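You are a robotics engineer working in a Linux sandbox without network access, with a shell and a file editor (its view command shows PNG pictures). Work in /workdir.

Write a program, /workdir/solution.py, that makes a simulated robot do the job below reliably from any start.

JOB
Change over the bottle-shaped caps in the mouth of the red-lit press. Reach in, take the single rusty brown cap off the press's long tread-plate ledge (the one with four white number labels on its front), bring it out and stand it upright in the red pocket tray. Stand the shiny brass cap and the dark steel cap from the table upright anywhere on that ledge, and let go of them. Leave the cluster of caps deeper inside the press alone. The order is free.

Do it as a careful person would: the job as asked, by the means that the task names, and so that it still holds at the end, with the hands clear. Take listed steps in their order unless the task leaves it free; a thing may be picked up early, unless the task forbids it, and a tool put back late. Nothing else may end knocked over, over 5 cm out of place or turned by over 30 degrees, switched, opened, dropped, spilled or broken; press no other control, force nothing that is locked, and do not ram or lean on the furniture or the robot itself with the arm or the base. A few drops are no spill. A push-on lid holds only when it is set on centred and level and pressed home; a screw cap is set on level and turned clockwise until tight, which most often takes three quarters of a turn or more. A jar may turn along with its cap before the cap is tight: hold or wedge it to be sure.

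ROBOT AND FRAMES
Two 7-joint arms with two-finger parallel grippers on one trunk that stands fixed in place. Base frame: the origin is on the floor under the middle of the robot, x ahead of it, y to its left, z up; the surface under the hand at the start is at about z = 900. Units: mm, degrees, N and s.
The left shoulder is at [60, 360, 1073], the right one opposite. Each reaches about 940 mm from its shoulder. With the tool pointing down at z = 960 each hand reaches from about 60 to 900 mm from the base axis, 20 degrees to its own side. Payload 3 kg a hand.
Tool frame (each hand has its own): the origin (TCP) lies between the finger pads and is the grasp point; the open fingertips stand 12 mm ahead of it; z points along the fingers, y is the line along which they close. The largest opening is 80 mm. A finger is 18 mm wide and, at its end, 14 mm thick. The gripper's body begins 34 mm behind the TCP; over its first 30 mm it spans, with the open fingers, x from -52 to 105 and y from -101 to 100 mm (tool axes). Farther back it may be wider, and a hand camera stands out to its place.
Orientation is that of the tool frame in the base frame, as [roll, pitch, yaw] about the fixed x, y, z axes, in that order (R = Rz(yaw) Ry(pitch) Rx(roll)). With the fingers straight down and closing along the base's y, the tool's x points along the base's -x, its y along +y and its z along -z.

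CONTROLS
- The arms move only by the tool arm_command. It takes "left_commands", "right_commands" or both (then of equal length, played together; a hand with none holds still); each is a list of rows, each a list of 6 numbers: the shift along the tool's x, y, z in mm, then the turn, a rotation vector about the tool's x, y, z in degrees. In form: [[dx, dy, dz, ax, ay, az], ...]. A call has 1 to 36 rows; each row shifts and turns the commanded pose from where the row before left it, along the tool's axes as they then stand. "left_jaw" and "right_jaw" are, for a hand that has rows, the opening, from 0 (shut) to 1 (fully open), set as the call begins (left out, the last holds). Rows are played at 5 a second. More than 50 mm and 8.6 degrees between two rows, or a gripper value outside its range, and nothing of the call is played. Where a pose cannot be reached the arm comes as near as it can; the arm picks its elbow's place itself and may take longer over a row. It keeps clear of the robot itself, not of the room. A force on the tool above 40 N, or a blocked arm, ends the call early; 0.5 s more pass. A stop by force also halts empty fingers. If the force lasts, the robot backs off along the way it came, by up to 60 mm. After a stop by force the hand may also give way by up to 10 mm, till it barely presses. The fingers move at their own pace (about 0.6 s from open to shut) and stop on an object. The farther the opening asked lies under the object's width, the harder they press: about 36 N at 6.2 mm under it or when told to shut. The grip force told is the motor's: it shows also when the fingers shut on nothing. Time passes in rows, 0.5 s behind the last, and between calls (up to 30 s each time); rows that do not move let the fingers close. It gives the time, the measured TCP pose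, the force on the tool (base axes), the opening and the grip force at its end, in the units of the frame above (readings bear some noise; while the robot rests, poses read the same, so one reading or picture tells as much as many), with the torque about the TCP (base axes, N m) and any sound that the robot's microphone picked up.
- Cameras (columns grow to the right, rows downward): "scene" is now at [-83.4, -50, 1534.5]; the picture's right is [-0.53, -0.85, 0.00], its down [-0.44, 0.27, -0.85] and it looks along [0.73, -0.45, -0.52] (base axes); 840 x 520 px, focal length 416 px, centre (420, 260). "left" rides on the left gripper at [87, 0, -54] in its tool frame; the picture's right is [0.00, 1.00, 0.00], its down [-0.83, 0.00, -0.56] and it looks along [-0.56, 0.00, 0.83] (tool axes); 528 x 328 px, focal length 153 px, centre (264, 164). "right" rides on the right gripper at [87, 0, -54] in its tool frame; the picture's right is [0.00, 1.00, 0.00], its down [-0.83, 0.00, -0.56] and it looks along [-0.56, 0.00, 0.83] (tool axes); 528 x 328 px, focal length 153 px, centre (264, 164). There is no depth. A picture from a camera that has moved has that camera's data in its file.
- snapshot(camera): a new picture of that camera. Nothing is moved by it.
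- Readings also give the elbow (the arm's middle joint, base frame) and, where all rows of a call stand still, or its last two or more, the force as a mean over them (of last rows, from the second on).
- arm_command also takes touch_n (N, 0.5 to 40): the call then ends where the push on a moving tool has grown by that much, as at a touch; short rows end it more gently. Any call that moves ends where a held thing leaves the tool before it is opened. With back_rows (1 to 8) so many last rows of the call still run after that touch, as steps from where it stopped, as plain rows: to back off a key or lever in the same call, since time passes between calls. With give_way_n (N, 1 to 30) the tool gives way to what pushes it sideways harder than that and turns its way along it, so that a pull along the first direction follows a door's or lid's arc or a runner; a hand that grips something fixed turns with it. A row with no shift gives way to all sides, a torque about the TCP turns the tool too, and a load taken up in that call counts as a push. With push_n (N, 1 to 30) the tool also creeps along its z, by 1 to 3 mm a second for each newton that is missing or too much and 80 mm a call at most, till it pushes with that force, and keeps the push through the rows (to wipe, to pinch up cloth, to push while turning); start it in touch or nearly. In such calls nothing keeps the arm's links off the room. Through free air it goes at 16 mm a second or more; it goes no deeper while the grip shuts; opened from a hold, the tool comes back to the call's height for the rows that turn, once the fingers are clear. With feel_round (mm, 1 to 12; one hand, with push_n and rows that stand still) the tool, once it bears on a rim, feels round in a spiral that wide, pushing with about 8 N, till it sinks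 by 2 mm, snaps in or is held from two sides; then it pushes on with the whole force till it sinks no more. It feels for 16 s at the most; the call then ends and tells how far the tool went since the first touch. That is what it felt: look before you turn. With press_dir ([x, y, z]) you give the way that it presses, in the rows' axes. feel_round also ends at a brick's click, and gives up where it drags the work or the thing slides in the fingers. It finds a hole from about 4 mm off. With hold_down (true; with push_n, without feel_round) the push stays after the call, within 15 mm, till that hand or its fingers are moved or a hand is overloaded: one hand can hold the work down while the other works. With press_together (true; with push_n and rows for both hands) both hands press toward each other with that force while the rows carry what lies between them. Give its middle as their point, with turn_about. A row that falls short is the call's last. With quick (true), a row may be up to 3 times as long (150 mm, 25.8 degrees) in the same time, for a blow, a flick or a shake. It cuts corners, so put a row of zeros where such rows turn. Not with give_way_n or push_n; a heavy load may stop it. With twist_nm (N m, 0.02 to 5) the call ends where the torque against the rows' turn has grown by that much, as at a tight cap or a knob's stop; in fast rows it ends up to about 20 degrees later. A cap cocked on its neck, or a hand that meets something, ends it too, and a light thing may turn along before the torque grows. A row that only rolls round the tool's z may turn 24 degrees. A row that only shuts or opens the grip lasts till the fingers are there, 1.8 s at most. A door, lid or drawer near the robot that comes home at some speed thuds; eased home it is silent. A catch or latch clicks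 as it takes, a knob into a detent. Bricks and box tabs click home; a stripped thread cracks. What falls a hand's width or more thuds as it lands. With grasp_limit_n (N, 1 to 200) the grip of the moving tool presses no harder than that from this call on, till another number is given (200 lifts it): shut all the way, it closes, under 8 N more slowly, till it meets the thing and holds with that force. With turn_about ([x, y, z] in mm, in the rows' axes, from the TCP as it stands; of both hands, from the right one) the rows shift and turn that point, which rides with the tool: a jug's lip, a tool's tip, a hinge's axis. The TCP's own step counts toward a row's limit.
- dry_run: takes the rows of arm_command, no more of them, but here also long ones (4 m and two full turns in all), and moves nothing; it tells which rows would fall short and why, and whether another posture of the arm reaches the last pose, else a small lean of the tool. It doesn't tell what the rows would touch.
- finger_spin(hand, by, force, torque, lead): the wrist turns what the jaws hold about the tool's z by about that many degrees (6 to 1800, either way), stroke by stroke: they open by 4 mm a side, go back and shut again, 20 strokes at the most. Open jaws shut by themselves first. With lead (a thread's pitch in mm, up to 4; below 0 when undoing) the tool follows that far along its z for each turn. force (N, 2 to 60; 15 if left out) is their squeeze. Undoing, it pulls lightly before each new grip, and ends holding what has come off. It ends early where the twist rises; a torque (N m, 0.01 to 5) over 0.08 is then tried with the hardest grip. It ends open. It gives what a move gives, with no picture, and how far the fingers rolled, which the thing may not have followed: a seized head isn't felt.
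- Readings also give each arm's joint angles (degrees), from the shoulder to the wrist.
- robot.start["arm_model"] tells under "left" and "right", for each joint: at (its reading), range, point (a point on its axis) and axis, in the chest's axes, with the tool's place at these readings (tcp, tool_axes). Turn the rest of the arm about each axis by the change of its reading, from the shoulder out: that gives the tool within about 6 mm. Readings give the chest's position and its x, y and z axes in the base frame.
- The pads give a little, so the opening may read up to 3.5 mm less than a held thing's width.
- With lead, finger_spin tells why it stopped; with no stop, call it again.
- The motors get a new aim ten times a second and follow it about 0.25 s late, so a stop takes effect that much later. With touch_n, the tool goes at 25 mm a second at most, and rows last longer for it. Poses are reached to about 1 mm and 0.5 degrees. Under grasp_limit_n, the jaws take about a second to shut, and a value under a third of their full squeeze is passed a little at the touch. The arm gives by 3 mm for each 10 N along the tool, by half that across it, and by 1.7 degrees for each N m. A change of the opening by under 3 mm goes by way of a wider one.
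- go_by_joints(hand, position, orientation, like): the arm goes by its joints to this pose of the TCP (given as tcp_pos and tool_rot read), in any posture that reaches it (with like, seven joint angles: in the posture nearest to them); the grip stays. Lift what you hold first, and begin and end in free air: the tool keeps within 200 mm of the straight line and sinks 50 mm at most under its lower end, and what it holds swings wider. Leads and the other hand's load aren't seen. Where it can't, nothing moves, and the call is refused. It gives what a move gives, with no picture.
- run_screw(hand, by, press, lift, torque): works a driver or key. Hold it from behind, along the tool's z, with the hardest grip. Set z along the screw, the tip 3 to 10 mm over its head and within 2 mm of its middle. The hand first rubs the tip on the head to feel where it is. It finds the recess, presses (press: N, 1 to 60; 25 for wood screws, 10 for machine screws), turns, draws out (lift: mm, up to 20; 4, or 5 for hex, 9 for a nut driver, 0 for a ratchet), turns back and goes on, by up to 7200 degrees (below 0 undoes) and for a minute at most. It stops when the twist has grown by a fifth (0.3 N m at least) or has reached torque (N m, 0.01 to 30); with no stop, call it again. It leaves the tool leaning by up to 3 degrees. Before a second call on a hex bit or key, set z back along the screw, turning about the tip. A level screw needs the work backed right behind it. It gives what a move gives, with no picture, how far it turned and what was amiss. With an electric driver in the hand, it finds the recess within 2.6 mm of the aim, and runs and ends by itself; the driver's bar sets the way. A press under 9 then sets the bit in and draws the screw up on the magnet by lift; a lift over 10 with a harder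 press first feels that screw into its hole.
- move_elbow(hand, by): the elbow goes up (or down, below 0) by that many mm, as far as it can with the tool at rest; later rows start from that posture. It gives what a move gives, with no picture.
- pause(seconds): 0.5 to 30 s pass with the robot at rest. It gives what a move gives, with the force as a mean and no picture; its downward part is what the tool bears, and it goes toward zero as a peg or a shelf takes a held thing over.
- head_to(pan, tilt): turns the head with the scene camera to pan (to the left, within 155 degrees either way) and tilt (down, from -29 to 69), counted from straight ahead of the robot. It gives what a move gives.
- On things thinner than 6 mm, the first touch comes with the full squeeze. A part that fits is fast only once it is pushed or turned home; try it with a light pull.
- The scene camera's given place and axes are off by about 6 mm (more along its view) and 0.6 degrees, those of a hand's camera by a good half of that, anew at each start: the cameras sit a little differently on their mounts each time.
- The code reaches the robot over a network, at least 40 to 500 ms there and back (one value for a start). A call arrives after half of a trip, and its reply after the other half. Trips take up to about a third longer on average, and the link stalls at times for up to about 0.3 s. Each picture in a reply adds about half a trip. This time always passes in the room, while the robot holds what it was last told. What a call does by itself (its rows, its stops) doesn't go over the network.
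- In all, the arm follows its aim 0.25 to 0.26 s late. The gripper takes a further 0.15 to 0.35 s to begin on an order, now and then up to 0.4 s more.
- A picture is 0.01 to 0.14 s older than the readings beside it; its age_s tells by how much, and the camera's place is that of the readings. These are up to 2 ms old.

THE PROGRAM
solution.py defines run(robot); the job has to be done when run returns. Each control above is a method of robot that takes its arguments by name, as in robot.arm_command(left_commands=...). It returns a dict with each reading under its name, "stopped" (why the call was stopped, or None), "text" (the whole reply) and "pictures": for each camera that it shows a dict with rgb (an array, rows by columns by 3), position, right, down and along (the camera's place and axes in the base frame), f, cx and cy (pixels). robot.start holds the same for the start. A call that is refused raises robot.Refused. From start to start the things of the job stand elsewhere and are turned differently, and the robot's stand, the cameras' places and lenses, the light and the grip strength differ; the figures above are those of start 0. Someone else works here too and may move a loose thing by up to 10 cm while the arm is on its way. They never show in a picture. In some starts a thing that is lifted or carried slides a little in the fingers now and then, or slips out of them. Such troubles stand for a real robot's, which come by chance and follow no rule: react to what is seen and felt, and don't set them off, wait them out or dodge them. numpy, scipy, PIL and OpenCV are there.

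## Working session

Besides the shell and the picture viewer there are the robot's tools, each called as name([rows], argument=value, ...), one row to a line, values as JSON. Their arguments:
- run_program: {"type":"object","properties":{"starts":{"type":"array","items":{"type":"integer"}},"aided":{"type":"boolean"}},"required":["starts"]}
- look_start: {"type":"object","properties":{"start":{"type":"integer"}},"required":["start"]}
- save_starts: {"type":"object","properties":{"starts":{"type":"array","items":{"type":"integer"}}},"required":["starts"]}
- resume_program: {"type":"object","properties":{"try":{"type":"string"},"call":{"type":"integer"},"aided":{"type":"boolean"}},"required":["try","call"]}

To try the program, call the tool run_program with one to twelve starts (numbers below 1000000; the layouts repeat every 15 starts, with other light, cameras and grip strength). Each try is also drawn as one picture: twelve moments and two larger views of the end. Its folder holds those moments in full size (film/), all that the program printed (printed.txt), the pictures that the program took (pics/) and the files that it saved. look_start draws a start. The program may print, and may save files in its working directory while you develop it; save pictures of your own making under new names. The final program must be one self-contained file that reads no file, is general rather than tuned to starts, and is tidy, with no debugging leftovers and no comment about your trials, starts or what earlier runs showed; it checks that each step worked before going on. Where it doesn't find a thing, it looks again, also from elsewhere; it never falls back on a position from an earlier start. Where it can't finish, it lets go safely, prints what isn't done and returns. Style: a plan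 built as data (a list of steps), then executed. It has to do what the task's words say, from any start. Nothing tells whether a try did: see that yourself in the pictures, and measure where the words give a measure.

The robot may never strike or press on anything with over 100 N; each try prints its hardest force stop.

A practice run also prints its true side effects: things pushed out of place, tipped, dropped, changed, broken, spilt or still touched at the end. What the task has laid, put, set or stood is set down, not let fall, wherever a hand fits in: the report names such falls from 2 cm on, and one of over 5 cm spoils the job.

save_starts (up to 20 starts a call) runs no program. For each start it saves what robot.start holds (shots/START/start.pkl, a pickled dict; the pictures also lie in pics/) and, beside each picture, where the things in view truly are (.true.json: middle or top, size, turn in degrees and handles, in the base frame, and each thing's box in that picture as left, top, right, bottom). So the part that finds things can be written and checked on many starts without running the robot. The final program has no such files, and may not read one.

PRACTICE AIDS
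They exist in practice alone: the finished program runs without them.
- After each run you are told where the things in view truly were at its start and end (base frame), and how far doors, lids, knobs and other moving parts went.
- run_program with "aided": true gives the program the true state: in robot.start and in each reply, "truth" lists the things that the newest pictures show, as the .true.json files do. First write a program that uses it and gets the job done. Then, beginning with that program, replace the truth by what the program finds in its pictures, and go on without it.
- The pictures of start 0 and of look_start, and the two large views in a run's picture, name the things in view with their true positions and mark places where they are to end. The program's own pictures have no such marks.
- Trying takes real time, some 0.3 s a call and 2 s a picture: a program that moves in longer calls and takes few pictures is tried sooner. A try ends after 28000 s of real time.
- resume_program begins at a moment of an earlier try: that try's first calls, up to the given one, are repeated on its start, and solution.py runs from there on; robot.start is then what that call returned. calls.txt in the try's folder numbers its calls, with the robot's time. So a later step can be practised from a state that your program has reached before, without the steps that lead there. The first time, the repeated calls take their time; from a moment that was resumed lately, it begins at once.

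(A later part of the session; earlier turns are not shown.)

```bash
    level = min((TABLE_Z, LEDGE_Z), key=lambda z: abs(z - foot[2]))
    return Cap(np.array([foot[0], foot[1], level if abs(foot[2] - level) < 12 else foot[2]]), UP)


# ---------------------------------------------------------------- the plan

@dataclass
class Step:
    what: str
    action: Callable
    arguments: tuple = ()
    tries: int = 8
    vital: bool = False


PLAN = [
    Step("find the tray and the ledge", Job.find_places, tries=2, vital=True),
    Step("calibrate the hand's camera on the tray", Job.calibrate_camera, tries=3, vital=True),
    Step("measure the ledge", Job.measure_ledge, tries=2, vital=True),
    Step("stand the rusty cap in the tray", Job.move_cap, ("rusty",)),
    Step("stand the brass cap on the ledge", Job.move_cap, ("brass",)),
    Step("stand the steel cap on the ledge", Job.move_cap, ("steel",)),
    Step("check that the steel cap stands on the ledge", Job.check_cap, ("steel",), tries=4),
    Step("check that the brass cap stands on the ledge", Job.check_cap, ("brass",), tries=4),
    Step("check that the rusty cap stands in the tray", Job.check_cap, ("rusty",), tries=4),
    Step("take the hand clear", Job.clear_hand, tries=2),
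]


def carry_out(job, step):
    """Tries a step till it works; tells whether it did."""
    for _ in range(step.tries):
        try:
            step.action(job, *step.arguments)
            return True
        except Setback as setback:
            print(f"{step.what}: {setback}")
            job.recover()
    job.let_go()
    return False


def run(robot):
    job, undone = Job(robot), []
    for number, step in enumerate(PLAN):
        if not carry_out(job, step):
            undone += PLAN[number:] if step.vital else [step]
            if step.vital:
                break
    print("Not done: " + "; ".join(step.what for step in undone) if undone else "All three caps are in place.")
E
python - <<'E'
s=open('/workdir/dev/src/10_head.py').read()
s=s.replace("from dataclasses import dataclass\nfrom itertools import product\n","from contextlib import suppress\nfrom dataclasses import dataclass\nfrom itertools import chain, product\n")
s=s.replace('''fresh look."""
''','''fresh look."""


class Unreachable(Setback):
    """None of the routes on offer can be taken."""
''')
s=s.replace("CAP_HEIGHT = 78.0\n","CAP_HEIGHT = 78.0\nPARKING = np.array([280.0, 450.0, 1440.0])\n")
open('/workdir/dev/src/10_head.py','w').write(s)
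E
cat > devwrap.py <<'E'


# ---- development wrapper: records every call
import pickle as _pickle, time as _time, traceback as _tb
_run = run
class _Proxy:
    def __init__(s, robot): s.r = robot; s.start = robot.start; s.Refused = robot.Refused; s.calls = []; s.log = open('log.txt', 'w'); s.clock = 0
    def __getattr__(s, name):
        def call(**kw):
            import sys
            f = sys._getframe(1); st = []
            while f and len(st) < 7: st.append(f.f_code.co_name); f = f.f_back
            try: o = getattr(s.r, name)(**kw)
            except s.r.Refused as e:
                s.calls.append((name, kw, 'refused', st)); print(len(s.calls), name, 'REFUSED', e, file=s.log, flush=True); raise
            s.calls.append((name, kw, o, st)); s.clock = o.get('clock', s.clock)
            side = kw.get('hand') or kw.get('camera') or ('left' if 'left_commands' in kw else 'right')
            print(len(s.calls), s.clock, name, '<'.join(x for x in st if x not in ('play', 'run', 'carry_out', '<genexpr>', '<module>')), o.get(side + '_tcp_pos', ''), o.get(side + '_grip_width', ''), o.get('stopped') or '', file=s.log, flush=True)
            return o
        return call
def run(robot):
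    p = _Proxy(robot); t = _time.process_time()
    try: _run(p)
    finally:
        _pickle.dump((robot.start, p.calls), open('calls.pkl', 'wb')); print('cpu', round(_time.process_time() - t), 'clock', p.clock)
E
cat > build.sh <<'E'
#!/bin/bash
cd /workdir/dev
python - "$@" <<'P'
import sys,glob
s="\n\n\n".join(open(f).read().strip("\n") for f in sorted(glob.glob('src/*.py')))+"\n"
if len(sys.argv)>1: s+=open('devwrap.py').read()
compile(s,'solution.py','exec'); open('/workdir/solution.py','w').write(s); print(len(s.splitlines()),'lines')
P
E
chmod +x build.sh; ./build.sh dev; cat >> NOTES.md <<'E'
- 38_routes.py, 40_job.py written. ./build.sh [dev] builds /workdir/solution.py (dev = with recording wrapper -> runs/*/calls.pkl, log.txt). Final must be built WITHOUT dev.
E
```

```text
1453 lines
```

run_program(starts=[3,11], aided=true)

```text
start 3: the program ran to its end; ended at 336 s after 203 calls; force stops 0; side effects: none; picture: runs/007_start3/film.png
truly, at the start (base frame, mm): rusty cap middle [880.0, -410.0, 1205.0], turned -14.0 degrees; pocket tray middle [346.0, -430.0, 915.0], turned -90.0 degrees; brass master cap middle [311.0, -165.0, 939.0], turned -63.0 degrees; tread plate ledge top [855.0, -100.0, 1166.0], turned -90.0 degrees; stock steel cap middle [354.0, -22.0, 939.0], turned -49.0 degrees
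truly, at the end (base frame, mm): rusty cap middle [378.0, -493.0, 945.0], turned 162.0 degrees; pocket tray middle [346.0, -430.0, 915.0], turned -90.0 degrees; brass master cap middle [839.0, -139.0, 1205.0], turned 136.0 degrees; tread plate ledge top [855.0, -100.0, 1166.0], turned -90.0 degrees; stock steel cap middle [840.0, -297.0, 1205.0], turned 142.0 degrees; right start button middle [485.0, -355.0, 962.0], slid to -0.0 (shut 0.0, open 4.0); scouring sponge middle [526.0, -210.0, 916.0]; pocket tray middle [544.0, -560.0, 915.0], turned -93.0 degrees
truly, parts that move: right start button slides from 0 (shut) to 4 (open) mm: -0 at the start, -0 to -0 on the way, -0 at the end; gauge plunger slides from 0 (shut) to 32 (open) mm: -0 at the start, -0 to -0 on the way, -0 at the end; parts scale tare button slides from 0 (shut) to 2 (open) mm: -0 at the start, -0 to -0 on the way, -0 at the end; right pin carriage slides from 0 (shut) to 485 (open) mm: 215 at the start, 215 to 215 on the way, 215 at the end; right press ram slides from 0 (shut) to 92 (open) mm: 0.1 at the start, 0.1 to 0.1 on the way, 0.1 at the end; left start button slides from 0 (shut) to 4 (open) mm: -0 at the start, -0 to -0 on the way, -0 at the end; inner right press ram slides from 0 (shut) to 92 (open) mm: 0.1 at the start, 0.1 to 0.1 on the way, 0.1 at the end; left pin carriage slides from 0 (shut) to 485 (open) mm: 0 at the start, 0 to 0 on the way, 0 at the end
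check that the steel cap stands on the ledge: the cap is not where it was
check that the steel cap stands on the ledge: it is nowhere to be seen
All three caps are in place.
cpu 25 clock 335.7

start 11: the program ran to its end; ended at 555 s after 342 calls; force stops 0; side effects: none; picture: runs/007_start11/film.png
truly, at the start (base frame, mm): rusty cap middle [912.0, -269.0, 1205.0], turned 46.0 degrees; pocket tray middle [282.0, -280.0, 915.0], turned -90.0 degrees; brass master cap middle [278.0, -72.0, 939.0], turned -82.0 degrees; tread plate ledge top [905.0, 50.0, 1166.0], turned -90.0 degrees; stock steel cap middle [302.0, 102.0, 939.0], turned 37.0 degrees
truly, at the end (base frame, mm): rusty cap middle [313.0, -280.0, 945.0], turned -134.0 degrees; pocket tray middle [282.0, -280.0, 915.0], turned -90.0 degrees; brass master cap middle [890.0, -227.0, 1205.0], turned 87.0 degrees; tread plate ledge top [905.0, 50.0, 1166.0], turned -90.0 degrees; stock steel cap middle [889.0, -69.0, 1205.0], turned 68.0 degrees; right start button middle [535.0, -205.0, 962.0], slid to -0.0 (shut 0.0, open 4.0); scouring sponge middle [462.0, -60.0, 916.0]; pocket tray middle [480.0, -410.0, 915.0], turned -93.0 degrees
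truly, parts that move: gauge plunger slides from 0 (shut) to 32 (open) mm: -0 at the start, -0 to -0 on the way, -0 at the end; right start button slides from 0 (shut) to 4 (open) mm: -0 at the start, -0 to -0 on the way, -0 at the end; right pin carriage slides from 0 (shut) to 485 (open) mm: 215 at the start, 215 to 215 on the way, 215 at the end; right press ram slides from 0 (shut) to 92 (open) mm: 0.1 at the start, 0.1 to 0.1 on the way, 0.1 at the end; left start button slides from 0 (shut) to 4 (open) mm: -0 at the start, -0 to -0 on the way, -0 at the end; inner right press ram slides from 0 (shut) to 92 (open) mm: 0.1 at the start, 0.1 to 0.1 on the way, 0.1 at the end
stand the steel cap on the ledge: it takes too many grips
stand the steel cap on the ledge: it takes too many grips
All three caps are in place.
cpu 52 clock 555.2
```

```bash
cd /workdir/dev; ls; wc -l src/*; cat build.sh; cat src/10_head.py src/20_arm.py
```

```text
aided1.py
build.sh
calib_all.py
devwrap.py
exlib.py
geo.py
kin0.py
mont.py
mounts.pkl
off.py
src
t1.py
t10.py
t11.py
t12.py
t13.py
t14.py
t2.py
t3.py
t4.py
t5.py
t6.py
t7.py
t8.py
t9.py
tools_dump.py
whites.pkl
  187 src/10_head.py
  242 src/20_arm.py
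  245 src/30_view.py
   50 src/32_ledge.py
  183 src/34_caps.py
   75 src/38_routes.py
  446 src/40_job.py
 1428 total
#!/bin/bash
cd /workdir/dev
python - "$@" <<'P'
import sys,glob
s="\n\n\n".join(open(f).read().strip("\n") for f in sorted(glob.glob('src/*.py')))+"\n"
if len(sys.argv)>1: s+=open('devwrap.py').read()
compile(s,'solution.py','exec'); open('/workdir/solution.py','w').write(s); print(len(s.splitlines()),'lines')
P
"""Change over the caps of the red-lit press.

The rusty cap goes from the ledge into a pocket of the red tray; the brass cap
and the steel cap go from the table onto the ledge. One arm does the work, with
the hand tilted so that it reaches the ledge and its camera looks down on the
cap. Units are mm, degrees and N, in the base frame unless said otherwise.
"""
from contextlib import suppress
from dataclasses import dataclass
from itertools import chain, product
from typing import Callable

import cv2
import numpy as np
from scipy.ndimage import distance_transform_edt, map_coordinates
from scipy.spatial.transform import Rotation

UP = np.array([0.0, 0.0, 1.0])
LEVEL = np.array([1.0, 1.0, 0.0])

# Sizes of the things. Where they stand is measured anew in every run.
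TABLE_Z = 900.0
LEDGE_Z = 1166.0
LEDGE_HALF = np.array([60.0, 480.0])
POCKET_Z = TABLE_Z + 6.0
TRAY_HALF = np.array([68.0, 116.0])
TRAY_BODY_HALF = np.array([68.0, 99.0])
TRAY_HEIGHT = 30.0
POCKET_HALF = np.array([23.0, 23.0])
POCKET_RIM = 26.0
POCKETS = [(x, y) for x in (-31.5, 31.5) for y in (-63.0, 0.0, 63.0)]
CAP_RADIUS = 18.2
CAP_HEIGHT = 78.0
PARKING = np.array([280.0, 450.0, 1440.0])


class Setback(Exception):
    """A step went wrong; it may be tried again after a fresh look."""


class Unreachable(Setback):
    """None of the routes on offer can be taken."""


# ---------------------------------------------------------------- geometry

def unit(v):
    return v / np.linalg.norm(v, axis=-1, keepdims=True)


def heading(degrees):
    return np.array([np.cos(np.radians(degrees)), np.sin(np.radians(degrees)), 0.0])


def azimuth_of(vector):
    return np.degrees(np.arctan2(vector[1], vector[0]))


def about_z(degrees):
    return np.column_stack([heading(degrees), heading(degrees + 90), UP])


def tilted(azimuth, tilt):
    """Tool axes with the fingers leaning from straight down toward azimuth, camera on top."""
    sin, cos = np.sin(np.radians(tilt)), np.cos(np.radians(tilt))
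    x = cos * heading(azimuth) + sin * UP
    z = sin * heading(azimuth) - cos * UP
    return np.column_stack([x, np.cross(z, x), z])


@dataclass
class Pose:
    """An origin and the axes (as columns) of a frame."""
    origin: np.ndarray
    axes: np.ndarray

    @staticmethod
    def level(x, y, z, yaw):
        return Pose(np.array([x, y, z], float), about_z(yaw))

    @property
    def yaw(self):
        return azimuth_of(self.axes[:, 0])

    def out_of(self, local):
        return np.asarray(local) @ self.axes.T + self.origin

    def into(self, points):
        return (np.asarray(points) - self.origin) @ self.axes

    def shifted(self, by):
        return Pose(self.origin + by, self.axes)


@dataclass
class Cap:
    """The middle of a cap's foot, and the direction from there to its neck."""
    foot: np.ndarray
    axis: np.ndarray

    @property
    def middle(self):
        return self.foot + self.axis * CAP_HEIGHT / 2

    @property
    def top(self):
        return self.foot + self.axis * CAP_HEIGHT

    @property
    def upright(self):
        return self.axis[2] > np.cos(np.radians(12))

    def shifted(self, by):
        return Cap(self.foot + by, self.axis)

    def out_of(self, frame):
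        return Cap(frame.out_of(self.foot), frame.axes @ self.axis)

    def into(self, frame):
        return Cap(frame.into(self.foot), self.axis @ frame.axes)


@dataclass
class Box:
    """An obstacle."""
    centre: Pose
    half: np.ndarray

    @staticmethod
    def within(frame, low, high):
        low, high = np.array(low, float), np.array(high, float)
        return Box(Pose(frame.out_of((low + high) / 2), frame.axes), (high - low) / 2)

    @staticmethod
    def around(cap):
        side = unit(np.cross(cap.axis, heading(0) if cap.axis[2] > 0.7 else UP))
        axes = np.column_stack([side, np.cross(cap.axis, side), cap.axis])
        return Box(Pose(cap.middle, axes), np.array([CAP_RADIUS, CAP_RADIUS, CAP_HEIGHT / 2]))

    def distance(self, points):
        beyond = np.abs(self.centre.into(points)) - self.half
        return np.linalg.norm(np.maximum(beyond, 0), axis=-1) + np.minimum(beyond.max(-1), 0)


# The hand's camera in the tool frame, and a finger's sections from its tip back:
# z, inner and outer y from the pad's face, and half its width in x.
HAND_CAMERA = Pose(np.array([87.0, 0.0, -54.0]), np.array([[0, -0.8257, -0.564], [1, 0, 0], [0, -0.564, 0.8257]]))
FINGER = [(12, 0, 14, 9), (-10, 0, 15, 9), (-24, 6, 25, 11), (-40, 6, 36, 12)]


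def furniture(ledge):
    """What is fixed in the cell, set out from the middle of the ledge's top."""
    table = TABLE_Z - LEDGE_Z
    spans = [
        ((-700, -2000, table - 60), (500, 2000, table)),            # table top
        ((-76, -510, -56), (75, 530, 0)),                           # ledge
        ((-76, -510, 0), (-69, 530, 20)),                           # lip along its front
        ((-76, -510, 0), (75, -495, 20)),                           # lips at its ends
        ((-76, 510, 0), (75, 530, 20)),
        ((45, -540, table), (500, 700, -50)),                       # bins below it
        ((85, -700, table), (500, 700, 45)),                        # chutes behind it
        ((130, -700, table), (500, 700, 900)),                      # inside of the press
        ((-300, 540, table), (130, 900, 900)),                      # post and hoses
        ((-850, 620, table), (-540, 1100, 10)),                     # control desk
        ((-720, -850, table), (-495, -650, 90)),                    # height gauge
        ((-465, -840, table), (-230, -660, table + 28)),            # scale
        ((-25, -810, table), (130, -555, table + 25)),              # foot plate of the press
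        ((-700, -2000, table), (500, -890, 90)),                    # pan and stands
    ]
    return [Box.within(ledge, low, high) for low, high in spans] + start_buttons(ledge)


def start_buttons(ledge):
    table = TABLE_Z - LEDGE_Z
    return [Box.within(ledge, (-408, y - 38, table), (-332, y + 38, table + 78)) for y in (-255, 255)]


def table_space(ledge):
    """Where loose things may be on the table."""
    return Box.within(ledge, (-700, -890, TABLE_Z - LEDGE_Z), (50, 620, TABLE_Z - LEDGE_Z + 85))


def ledge_space(ledge):
    """Where loose things may be on the ledge."""
    return Box.within(ledge, (-80, -505, 0), (85, 525, 85))


# ------------------------------------------------- kinematics and planning

# Balls (x, y, z, radius) that cover the open gripper, its camera and the wrist, in the tool frame.
HAND_BALLS = np.array(
    [(x, y, z, 12) for x in (-40, -8, 24) for y in np.linspace(-89, 89, 9) for z in (-50, -75, -100)]
    + [(0, side * y, z, radius) for side in (-1, 1) for y, z, radius in ((47, 3, 12), (52, -14, 13), (58, -30, 14))]
    + [(87, 0, -56, 24), (55, 0, -72, 20), (0, 0, -135, 60), (0, 0, -190, 55), (0, 0, -235, 55)], float)


class Arm:
    """Kinematics of one arm, for many postures at once (joint angles in radians)."""

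    def __init__(self, model, chest):
        self.at = np.radians(model["at"])
        self.low, self.high = np.radians(model["range"]).T
        self.points = np.array(model["point"]) + chest
        self.axes = unit(np.array(model["axis"]))
        self.tcp = np.array(model["tcp"]) + chest
        self.tool = Rotation.from_matrix(np.transpose(model["tool_axes"])).as_matrix()
        self.shoulder = self.points[0]

    def forward(self, q):
        """TCP, tool axes, and each joint's point and axis."""
        q = np.atleast_2d(q)
        turn, shift = np.tile(np.eye(3), (len(q), 1, 1)), np.zeros((len(q), 3))
        points, axes = [], []
        for point, axis, angle in zip(self.points, self.axes, (q - self.at).T[..., None, None]):
            points.append(turn @ point + shift)
            axes.append(turn @ axis)
            cross = np.cross(np.eye(3), axis)
            turn = turn @ (np.eye(3) + np.sin(angle) * cross + (1 - np.cos(angle)) * (cross @ cross))
            shift = points[-1] - turn @ point
        return turn @ self.tcp + shift, turn @ self.tool, np.stack(points, 1), np.stack(axes, 1)

    def pose(self, q):
        tcp, tool, _, _ = self.forward(q)
        return Pose(tcp[0], tool[0])

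    def solve(self, origins, tool_axes, seeds, rounds=30):
        """The postures near the seeds that reach the poses, and which of them do."""
        q = np.array(seeds, float, ndmin=2)
        for _ in range(rounds):
            tcp, tool, points, axes = self.forward(q)
            turn = Rotation.from_matrix(tool_axes @ tool.transpose(0, 2, 1)).as_rotvec()
            error = np.hstack([(origins - tcp) / 300, turn])
            effect = np.concatenate([np.cross(axes, tcp[:, None] - points) / 300, axes], 2)
            damped = effect.transpose(0, 2, 1) @ effect + 1e-3 * np.eye(6)
            step = (effect @ np.linalg.solve(damped, error[..., None]))[..., 0]
            step *= 0.5 / np.maximum(0.5, np.abs(step).max(1, keepdims=True))
            q = np.clip(q + step, self.low + 0.05, self.high - 0.05)
        return q, np.linalg.norm(error, axis=1) < 4e-3

    def leeway(self, q):
        """Degrees to the nearest joint limit or to a stretched elbow."""
        limits = np.minimum(q - self.low, self.high - q).min(1)
        return np.minimum(np.degrees(limits), np.degrees(q[:, 3]) - 30)

    def balls(self, q, carried=None):
        """Centres and radii of balls that cover the hand, what it carries, and the links."""
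        tcp, tool, points, axes = self.forward(q)
        on_tool = HAND_BALLS
        if carried is not None:
            on_cap = [(*(carried.foot + carried.axis * height), CAP_RADIUS + 3) for height in (12, 36, 60)]
            on_tool = np.vstack([on_tool, on_cap])
        elbow, wrist, hinge = points[:, 3], points[:, 4], axes[:, 5]
        links = [elbow + (wrist - elbow) * part for part in (0, 0.25, 0.5, 0.75, 1)]
        links += [wrist + 70 * hinge, wrist - 70 * hinge]
        centres = np.hstack([tcp[:, None] + on_tool[:, :3] @ tool.transpose(0, 2, 1), np.stack(links, 1)])
        return centres, np.r_[on_tool[:, 3], [70] * 5, [58] * 2]

    def as_boxes(self, q):
        """This arm as obstacles for the other one."""
        centres, radii = self.balls(q)
        _, _, points, _ = self.forward(q)
        parts = [(centre, radius) for centre, radius in zip(centres[0], radii) if radius > 20]
        parts += [((self.shoulder + points[0, 3]) / 2, 75), (self.pose(q).out_of([0, 0, -50]), 100)]
        return [Box(Pose(centre, np.eye(3)), np.full(3, 0.9 * radius)) for centre, radius in parts]

    def pedestal(self):
        return Box.within(Pose(self.shoulder, np.eye(3)), (-90, -80, -400), (70, 80, 70))


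class Planner:
    """Finds postures and ways for one arm among obstacles."""
    SEEDS = np.random.default_rng(0).uniform(
        np.radians([-80, -30, -50, 40, -90, 10, -200]), np.radians([80, 50, 50, 150, 90, 130, 100]), (24, 7))
    LEAST_GAP = 3.0
    TRAVEL_WEIGHTS = np.array([1.0, 1.0, 1.0, 0.5, 0.7, 0.3, 0.2])
    DETOURS = [(0, 80), (-80, 80), (0, 160), (-80, 160), (-160, 160), (80, 160), (-80, 260), (-200, 260), (80, 260)]

    def __init__(self, arm, obstacles):
        self.arm = arm
        self.obstacles = obstacles

    def gaps(self, q, carried=None):
        """The gap to each obstacle (rows) in each posture (columns)."""
        centres, radii = self.arm.balls(q, carried)
        return np.array([(obstacle.distance(centres) - radii).min(1) for obstacle in self.obstacles])

    def hand_gap(self, pose):
        centres = pose.out_of(HAND_BALLS[:, :3])
        return min((obstacle.distance(centres) - HAND_BALLS[:, 3]).min() for obstacle in self.obstacles)

    def posture_cost(self, q, now):
        _, _, points, _ = self.arm.forward(q)
        low_elbow = np.maximum(self.arm.shoulder[2] + 150 - points[:, 3, 2], 0)
        twisted = np.maximum(np.degrees(np.abs(q[:, [0, 2, 4]])) - 60, 0).sum(1)
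        cramped = np.maximum(22 - self.arm.leeway(q), 0)
        return 4 * np.abs(q - now) @ self.TRAVEL_WEIGHTS + 0.1 * low_elbow + 0.15 * twisted + 1.5 * cramped

    def rank(self, routes, penalties, now):
        """The routes that can be followed, best first, as (cost, index, first posture).

        A route is a list of tool poses, followed in straight lines; all are equally long.
        """
        origins = np.array([[pose.origin for pose in route] for route in routes])
        axes = np.array([[pose.axes for pose in route] for route in routes])
        seeds = np.vstack([now, self.SEEDS])
        index = np.repeat(np.arange(len(routes)), len(seeds))
        q, reached = self.arm.solve(origins[index, -1], axes[index, -1], np.tile(seeds, (len(routes), 1)))
        cost = np.where(reached, self.posture_cost(q, now), np.inf).reshape(len(routes), -1)
        keep = (np.argsort(cost, 1)[:, :3] + len(seeds) * np.arange(len(routes))[:, None]).ravel()
        keep = keep[reached[keep]]
        if not len(keep):
            return []
        q, index = q[keep], index[keep]
        cost, gap, good = self.posture_cost(q, now), self.gaps(q).min(0), self.arm.leeway(q) > 6
        for leg in range(origins.shape[1] - 1, 0, -1):
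            for part in (1 / 3, 2 / 3, 1):
                origin = origins[index, leg] * (1 - part) + origins[index, leg - 1] * part
                q, reached = self.arm.solve(origin, axes[index, leg - 1], q, 8)
                good &= reached & (self.arm.leeway(q) > 6)
                gap = np.minimum(gap, self.gaps(q).min(0))
        cost += 1.5 * np.maximum(22 - gap, 0) + np.array(penalties)[index]
        return [(cost[k], index[k], q[k]) for k in np.argsort(cost) if good[k] and gap[k] >= self.LEAST_GAP]

    def way(self, start, goal, carried=None):
        """Postures that lead from start to goal clear of the obstacles, or None."""
        ends = self.gaps(np.array([start, goal]), carried).min(1)
        wanted = np.min([np.full_like(ends, 35.0), 0.7 * ends, ends - 4], 0)
        part = np.linspace(0, 1, 25)[:, None]

        def clear(postures):
            legs = [a + (b - a) * part for a, b in zip(postures, postures[1:])]
            return (self.gaps(np.vstack(legs), carried).min(1) >= wanted).all()

        def pushed(q, by):
            pose = self.arm.pose(q).shifted([by[0], 0, by[1]])
            q, reached = self.arm.solve(pose.origin, pose.axes, q)
            return q[0] if reached[0] else None

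        if clear([start, goal]):
            return [goal]
        for shares in ([0.5], [0.3], [0.7], [0.25, 0.75], [0.0, 0.5, 1.0]):
            for detour in self.DETOURS:
                between = [pushed(start + (goal - start) * share, detour) for share in shares]
                if all(q is not None for q in between) and clear([start, *between, goal]):
                    return [*between, goal]
        return None


# ------------------------------------------------------------ robot's hand

class Hand:
    """One arm of the real robot: moves that are checked, and its latest readings."""
    STILL = [0.0] * 6

    def __init__(self, robot, side):
        self.robot, self.side = robot, side
        self.readings = robot.start
        self.arm = Arm(robot.start["arm_model"][side], np.array(robot.start["chest position"]))
        self.shut = False

    def read(self, name):
        return np.array(self.readings[f"{self.side}_{name}"])

    @property
    def pose(self):
        return Pose(self.read("tcp_pos"), Rotation.from_euler("xyz", self.read("tool_rot"), degrees=True).as_matrix())

    @property
    def joints(self):
        return np.radians(self.read("joint angles"))

    @property
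    def holding(self):
        return self.shut and self.read("grip_width") > 8

    def take(self, readings):
        """Keeps new readings; tells whether the call was stopped."""
        self.readings = readings
        if self.shut and not self.holding:
            raise Setback("the fingers are empty")
        return readings["stopped"] is not None

    def rest(self, seconds=0.5):
        self.take(self.robot.pause(seconds=seconds))

    def play(self, rows, **options):
        return self.take(self.robot.arm_command(**{f"{self.side}_commands": rows}, **options))

    def set_jaw(self, shut):
        self.shut = shut
        self.play([self.STILL] * 5, **{f"{self.side}_jaw": 0.0 if shut else 1.0})

    def rows_to(self, goal, step):
        now = self.pose
        shift = goal.origin - now.origin
        turn = Rotation.from_matrix(now.axes.T @ goal.axes).as_rotvec()
        count = int(np.clip(np.ceil(max(np.linalg.norm(shift) / step, np.degrees(np.linalg.norm(turn)) / 5)), 1, 34))
        axes = [now.axes @ Rotation.from_rotvec(turn * k / count).as_matrix() for k in range(count)]
        return [np.r_[shift @ at / count, np.degrees(turn) / count].tolist() for at in axes]

    def glide(self, goal, step=20.0):
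        """Goes in a straight line."""
        if self.play(self.rows_to(goal, step) + [self.STILL] * 2):
            raise Setback(self.readings["stopped"])
        if np.linalg.norm(self.pose.origin - goal.origin) > 6:
            raise Setback("the arm fell short of its aim")

    def creep(self, goal, step=2.0):
        """Goes gently in a straight line till it touches; tells whether it did."""
        return self.play(self.rows_to(goal, step), touch_n=3.0)

    def swing(self, goal):
        """Goes by its joints to a posture, in pieces so that it keeps to the planned way; False if refused."""
        start = self.joints
        pieces = int(np.ceil(np.abs(goal - start).max() / np.radians(100)))
        for piece in range(1, pieces + 1):
            q = start + (goal - start) * piece / pieces
            pose = self.arm.pose(q)
            angles = Rotation.from_matrix(pose.axes).as_euler("xyz", degrees=True)
            try:
                readings = self.robot.go_by_joints(hand=self.side, position=pose.origin.tolist(),
                                                   orientation=angles.tolist(), like=np.degrees(q).tolist())
            except self.robot.Refused:
                return False
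            if self.take(readings):
                raise Setback(readings["stopped"])
        return True
```

```bash
cd /workdir/dev; cat src/30_view.py src/32_ledge.py
```

```text
# ---------------------------------------------------------------- pictures

class View:
    """A picture, its camera, and what of it the gripper hides.

    mount is the camera's error on its mount: a shift and a turn in the camera's own axes.
    grey is the colour in which the camera shows the table.
    """

    def __init__(self, picture, opening=None, mount=np.zeros(6), grey=np.full(3, 110.0)):
        self.grey = grey
        self.rgb = np.asarray(picture["rgb"], np.float32)[..., :3]
        axes = np.column_stack([picture["right"], picture["down"], picture["along"]])
        self.nominal = Pose(np.array(picture["position"], float), Rotation.from_matrix(axes).as_matrix())
        self.focal = picture["f"]
        self.centre = np.array([picture["cx"], picture["cy"]]) - 0.5
        self.remount(mount)
        self.clear = np.ones(self.rgb.shape[:2], np.float32)
        if opening is not None:
            self.hide_gripper(opening)

    def remount(self, mount):
        self.mount = np.array(mount)
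        turn = Rotation.from_rotvec(mount[3:], degrees=True).as_matrix()
        self.camera = Pose(self.nominal.out_of(mount[:3]), self.nominal.axes @ turn)

    def hide_gripper(self, opening):
        tool = Pose(self.nominal.out_of(HAND_CAMERA.into(np.zeros(3))), self.nominal.axes @ HAND_CAMERA.axes.T)
        margin = 1.0 if self.mount.any() else 4.0
        for side in (-1, 1):
            for sections in zip(FINGER, FINGER[1:]):
                self.hide(tool.out_of([(x * (wide + margin), side * (opening / 2 + y), z)
                                       for z, inner, outer, wide in sections
                                       for x in (-1, 1) for y in (inner - margin, outer + margin)]))
        palm_edge = self.project(tool.out_of([31 + margin, 0, -40]))[1]
        self.clear[int(palm_edge):] = 0

    def hide(self, points):
        cv2.fillConvexPoly(self.clear, cv2.convexHull(np.round(self.project(points)).astype(np.int32)), 0)

    def project(self, points):
        """Pixels of points; those behind the camera land far outside the picture."""
        local = self.camera.into(points)
        depth = local[..., 2:]
        return np.where(depth > 1, self.centre + self.focal * local[..., :2] / np.maximum(depth, 1), -1e4)

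    def rays(self, pixels):
        flat = (np.asarray(pixels, float) - self.centre) / self.focal
        return np.concatenate([flat, np.ones_like(flat[..., :1])], -1) @ self.camera.axes.T

    def on_level(self, pixels, z):
        rays = self.rays(pixels)
        return self.camera.origin + rays * (z - self.camera.origin[2]) / np.minimum(rays[..., 2:], -1e-3)

    def shows(self, points):
        return sample(self.clear, self.project(points)) > 0.99


def sample(image, pixels):
    """The image's values at fractional pixels; zero outside it."""
    coordinates = np.moveaxis(pixels[..., ::-1], -1, 0)
    if image.ndim == 2:
        return map_coordinates(image, coordinates, order=1, prefilter=False)
    return np.stack([sample(layer, pixels) for layer in np.moveaxis(image, -1, 0)], -1)


def blur(image, sigma):
    return cv2.GaussianBlur(image, (0, 0), sigma)


def ramp(values, zero, one):
    return np.clip((values - zero) / (one - zero), 0, 1)


def level_grid(middle, reach, step, z):
    """Points of a level square, indexed by x and y."""
    ticks = np.arange(-reach, reach + step / 2, step)
    x, y = np.meshgrid(middle[0] + ticks, middle[1] + ticks, indexing="ij")
    return np.stack([x, y, np.full_like(x, z)], -1)


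def rectangle(middle, half, z, spacing, inset):
    """Points along the sides of a level rectangle, with the sides' directions."""
    points, directions = [], []
    for along, across in ((0, 1), (1, 0)):
        run = half[along] - inset
        for side in (-1, 1):
            for offset in np.linspace(-run, run, int(2 * run / spacing) + 1):
                point = np.array([*middle, z], float)
                point[along] += offset
                point[across] += side * half[across]
                points.append(point)
                directions.append(np.eye(3)[along])
    return np.array(points), np.array(directions)


def trace_lines(view, response, points, directions, reach):
    """Where a response peaks across model lines: the pixels, the lines' normals, and which were found."""
    pixels = view.project(points)
    along = unit(view.project(points + directions) - pixels + 1e-9)
    normals = along[:, ::-1] * [1, -1]
    offsets = np.arange(-reach, reach + 0.01, 0.25)
    probes = pixels[:, None] + normals[:, None] * offsets[:, None]
    values = np.mean([response(probes + slide * along[:, None], normals[:, None]) for slide in (-1, 0, 1)], 0)
    best = np.argmax(values, 1)
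    weights = np.maximum(values - 0.5 * values.max(1, keepdims=True), 0)
    weights *= np.abs(offsets - offsets[best][:, None]) < 1.6
    centres = weights @ offsets / (weights.sum(1) + 1e-9)
    found = (best > 0) & (best < len(offsets) - 1) & (values.max(1) > 0.04) & (sample(view.clear, probes).min(1) > 0.99)
    return pixels + normals * centres[:, None], normals, found


def robust_fit(residuals, start, spread, noise=0.3):
    """Least squares that ignores stray residuals; spread is how far each value may be expected from zero."""
    values = np.array(start, float)
    for width in (8, 5, 3, 2, 2):
        now = residuals(values) / noise
        slopes = np.column_stack([(residuals(values + 0.01 * e) / noise - now) / 0.01 for e in np.eye(len(values))])
        weighted = slopes / (1 + (now[:, None] / width) ** 2)
        values -= np.linalg.solve(weighted.T @ slopes + np.diag(spread ** -2.0), weighted.T @ now + values / spread ** 2)
    return values


def line_errors(view, frame, traced):
    points, pixels, normals = traced
    return ((view.project(frame.out_of(points)) - pixels) * normals).sum(1)


def nudged(pose, change):
    return Pose(pose.origin + [change[0], change[1], 0], about_z(change[2]) @ pose.axes)


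def refit(view, frame, traced):
    """A level frame, shifted and turned so that its lines fall on the traced ones."""
    spread = np.array([9.0, 9.0, 5.0])
    return nudged(frame, robust_fit(lambda v: line_errors(view, nudged(frame, v), traced), np.zeros(3), spread))


# -------------------------------------------------------------------- tray

TRAY_RIMS = [np.vstack(part) for part in zip(*[rectangle(pocket, POCKET_HALF, POCKET_RIM, 4, 4) for pocket in POCKETS])]
MOUNT_SPREAD = np.array([4.0, 4.0, 6.0, 0.6, 0.6, 0.6])


def redness(view):
    """1 on the tray's red, 0 on the grey table."""
    red, green, blue = np.moveaxis(blur(view.rgb, 0.8) + 4, -1, 0)
    return ramp(np.log(red / np.maximum(green, blue)), 0.3, 0.55)


def spot_tray(view):
    """The rough place of the red tray in a picture from afar, or None."""
    grid = level_grid((400, 0), 1000, 5, TABLE_Z + 15)[120:270]
    pixels = view.project(grid)
    red = (sample(redness(view) * view.clear, pixels) > 0.5).astype(np.uint8)
    red = cv2.morphologyEx(red, cv2.MORPH_OPEN, np.ones((5, 5), np.uint8))
    count, labels, stats, _ = cv2.connectedComponentsWithStats(red)
    detail = sample(np.abs(blur(view.rgb[..., 0], 0.7) - blur(view.rgb[..., 0], 2.5)) / (view.rgb[..., 0] + 20), pixels)
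    blobs = [labels == k for k in range(1, count) if 350 < stats[k, cv2.CC_STAT_AREA] < 2200]
    blobs = [blob for blob in blobs if detail[blob].mean() > 0.04]
    if not blobs:
        return None
    middle = grid[max(blobs, key=np.sum)].mean(0)
    return Pose.level(middle[0], middle[1], TABLE_Z, 0)


def match_tray(view, near):
    """The tray's pose to a few mm, from the pattern of its rims within reach of a place, or None."""
    step, size = 2.0, 70
    grid = level_grid(near.origin, 290, step, TABLE_Z + POCKET_RIM)
    pixels = view.project(grid)
    red, clear = sample(redness(view), pixels), sample(view.clear, pixels) > 0.99
    bright = np.log(sample(view.rgb[..., 0], pixels) + 8)
    ridges = np.clip(blur(bright, 0.7) - blur(bright, 2.0), -0.15, 0.15) * red * clear
    paint = (red - 0.5) * clear
    patch = level_grid((0, 0), size * step, step, 0)
    best = (-np.inf, None)
    for yaw in np.arange(-90, 90, 3.0):
        local = np.abs(patch @ about_z(yaw))[..., :2]
        off_rim = np.min([np.abs(np.abs(local - pocket).max(-1) - POCKET_HALF[0]) for pocket in POCKETS], 0)
        rims = np.exp(-(off_rim / 2.5) ** 2)
        inside = (local < TRAY_BODY_HALF).all(-1)
        score = (cv2.matchTemplate(np.float32(ridges), np.float32(rims / rims.sum() / 0.15), cv2.TM_CCORR)
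                 + cv2.matchTemplate(np.float32(paint), np.float32(inside / inside.sum()), cv2.TM_CCORR))
        row, column = np.unravel_index(np.argmax(score), score.shape)
        if score[row, column] > best[0]:
            best = (score[row, column], Pose.level(*grid[row + size, column + size, :2], TABLE_Z, yaw))
    return best[1] if best[0] > 0.2 else None


def trace_rims(view, tray, reach):
    bright = np.log(blur(view.rgb @ np.float32([0.6, 0.3, 0.1]), 0.5) + 8)

    def ridge(pixels, normals):
        flanks = sample(bright, pixels + 2 * normals) + sample(bright, pixels - 2 * normals)
        return sample(bright, pixels) - flanks / 2

    points, directions = TRAY_RIMS
    pixels, normals, found = trace_lines(view, ridge, tray.out_of(points), directions @ tray.axes.T, reach)
    return points[found], pixels[found], normals[found]


def find_tray(view, near):
    """The tray's exact pose in a hand picture, or None."""
    tray = match_tray(view, near)
    if tray is None:
        return None
    for reach in (4, 2.5):
        traced = trace_rims(view, tray, reach)
        tray = refit(view, tray, traced)
    tolerance = 0.7 if view.mount.any() else 2.0
    return tray if np.sum(np.abs(line_errors(view, tray, traced)) < tolerance) > 60 else None


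def calibrate(sightings):
    """From (view, tray) pairs seen from different sides: the camera's mount error, the tray, and the misfit in pixels."""
    for view, _ in sightings:
        view.remount(np.zeros(6))
    traces = [(view, trace_rims(view, tray, 4)) for view, tray in sightings]
    tray, values = sightings[-1][1], np.zeros(9)

    def errors(trial):
        moved = nudged(tray, trial[6:])
        for view, _ in traces:
            view.remount(trial[:6])
        return np.concatenate([line_errors(view, moved, traced) for view, traced in traces])

    for (view, traced), (_, seen) in zip(traces, sightings):
        if abs(seen.yaw - tray.yaw) > 90:
            traced[0][:, :2] *= -1
    for _ in range(2):
        values = robust_fit(errors, values, np.r_[MOUNT_SPREAD, 20, 20, 5])
        errors(values)
        traces = [(view, trace_rims(view, nudged(tray, values[6:]), 2.5)) for view, _ in traces]
    tray = nudged(tray, values[6:])
    return values[:6], tray, max(np.median(np.abs(line_errors(view, tray, traced))) for view, traced in traces)


def table_grey(view, near):
    """The colour in which a camera shows the bare table."""
    points = level_grid(near, 200, 8, TABLE_Z)
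    colours = sample(view.rgb, view.project(points[view.shows(points)]))
    return np.median(colours[np.ptp(np.log(colours + 4), axis=1) < 0.27], 0)


# ------------------------------------------------------------------- ledge

LABELS = np.array([(-75.0, y, -17.5) for y in (447.0, 152.0, -127.0, -414.0)])
LABEL_HALF = np.array([0.0, 63.5, 27.5])


def whiteness(view):
    """Brightness, with the writing on the labels wiped out."""
    return np.log(cv2.morphologyEx(blur(view.rgb.min(-1), 0.6), cv2.MORPH_CLOSE, np.ones((5, 5))) + 8)


def match_ledge(view, x_range, y_range, least_labels):
    """The ledge's rough pose from the row of white labels on its front, or None."""
    white = whiteness(view) * view.clear
    inside = [(0, y, z) for y in (-50, 0, 50) for z in (-15, 15)]
    beside = [(0, y, z) for y in (-77, 77) for z in (-15, 15)]
    probes = LABELS[:, None] + np.array(inside + beside)
    x, y = np.meshgrid(np.arange(*x_range, 10.0), np.arange(*y_range, 10.0))
    origins = np.column_stack([x.ravel(), y.ravel(), np.full(x.size, LEDGE_Z)])
    best = (0, None)
    for yaw in np.arange(-15, 16, 3.0):
        values = sample(white, view.project(origins[:, None, None] + probes @ about_z(yaw).T))
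        contrast = np.clip(values[..., :6].min(-1) - values[..., 6:].mean(-1), 0, 0.7) * (values.min(-1) > 1)
        score = contrast.sum(1) * ((contrast > 0.3).sum(1) >= least_labels)
        if score.max() > best[0]:
            best = (score.max(), Pose.level(*origins[np.argmax(score)], yaw))
    return best[1]


def find_ledge(view, near):
    """The ledge's exact pose in a hand picture, or None."""
    x, y, _ = near.origin
    ledge = match_ledge(view, (x - 100, x + 100), (y - 100, y + 100), 2)
    if ledge is None:
        return None
    white = whiteness(view)

    def edge(pixels, normals):
        return np.abs(sample(white, pixels + normals) - sample(white, pixels - normals))

    flat, directions = rectangle((0, 0), LABEL_HALF[1:], 0, 10, 8)
    points = (LABELS[:, None] + np.roll(flat, 1, 1)).reshape(-1, 3)
    directions = np.tile(np.roll(directions, 1, 1), (len(LABELS), 1))
    for reach in (5, 3):
        pixels, normals, found = trace_lines(view, edge, ledge.out_of(points), directions @ ledge.axes.T, reach)
        traced = points[found], pixels[found], normals[found]
        ledge = refit(view, ledge, traced)
    return ledge if np.sum(np.abs(line_errors(view, ledge, traced)) < 1.5) > 30 else None
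```

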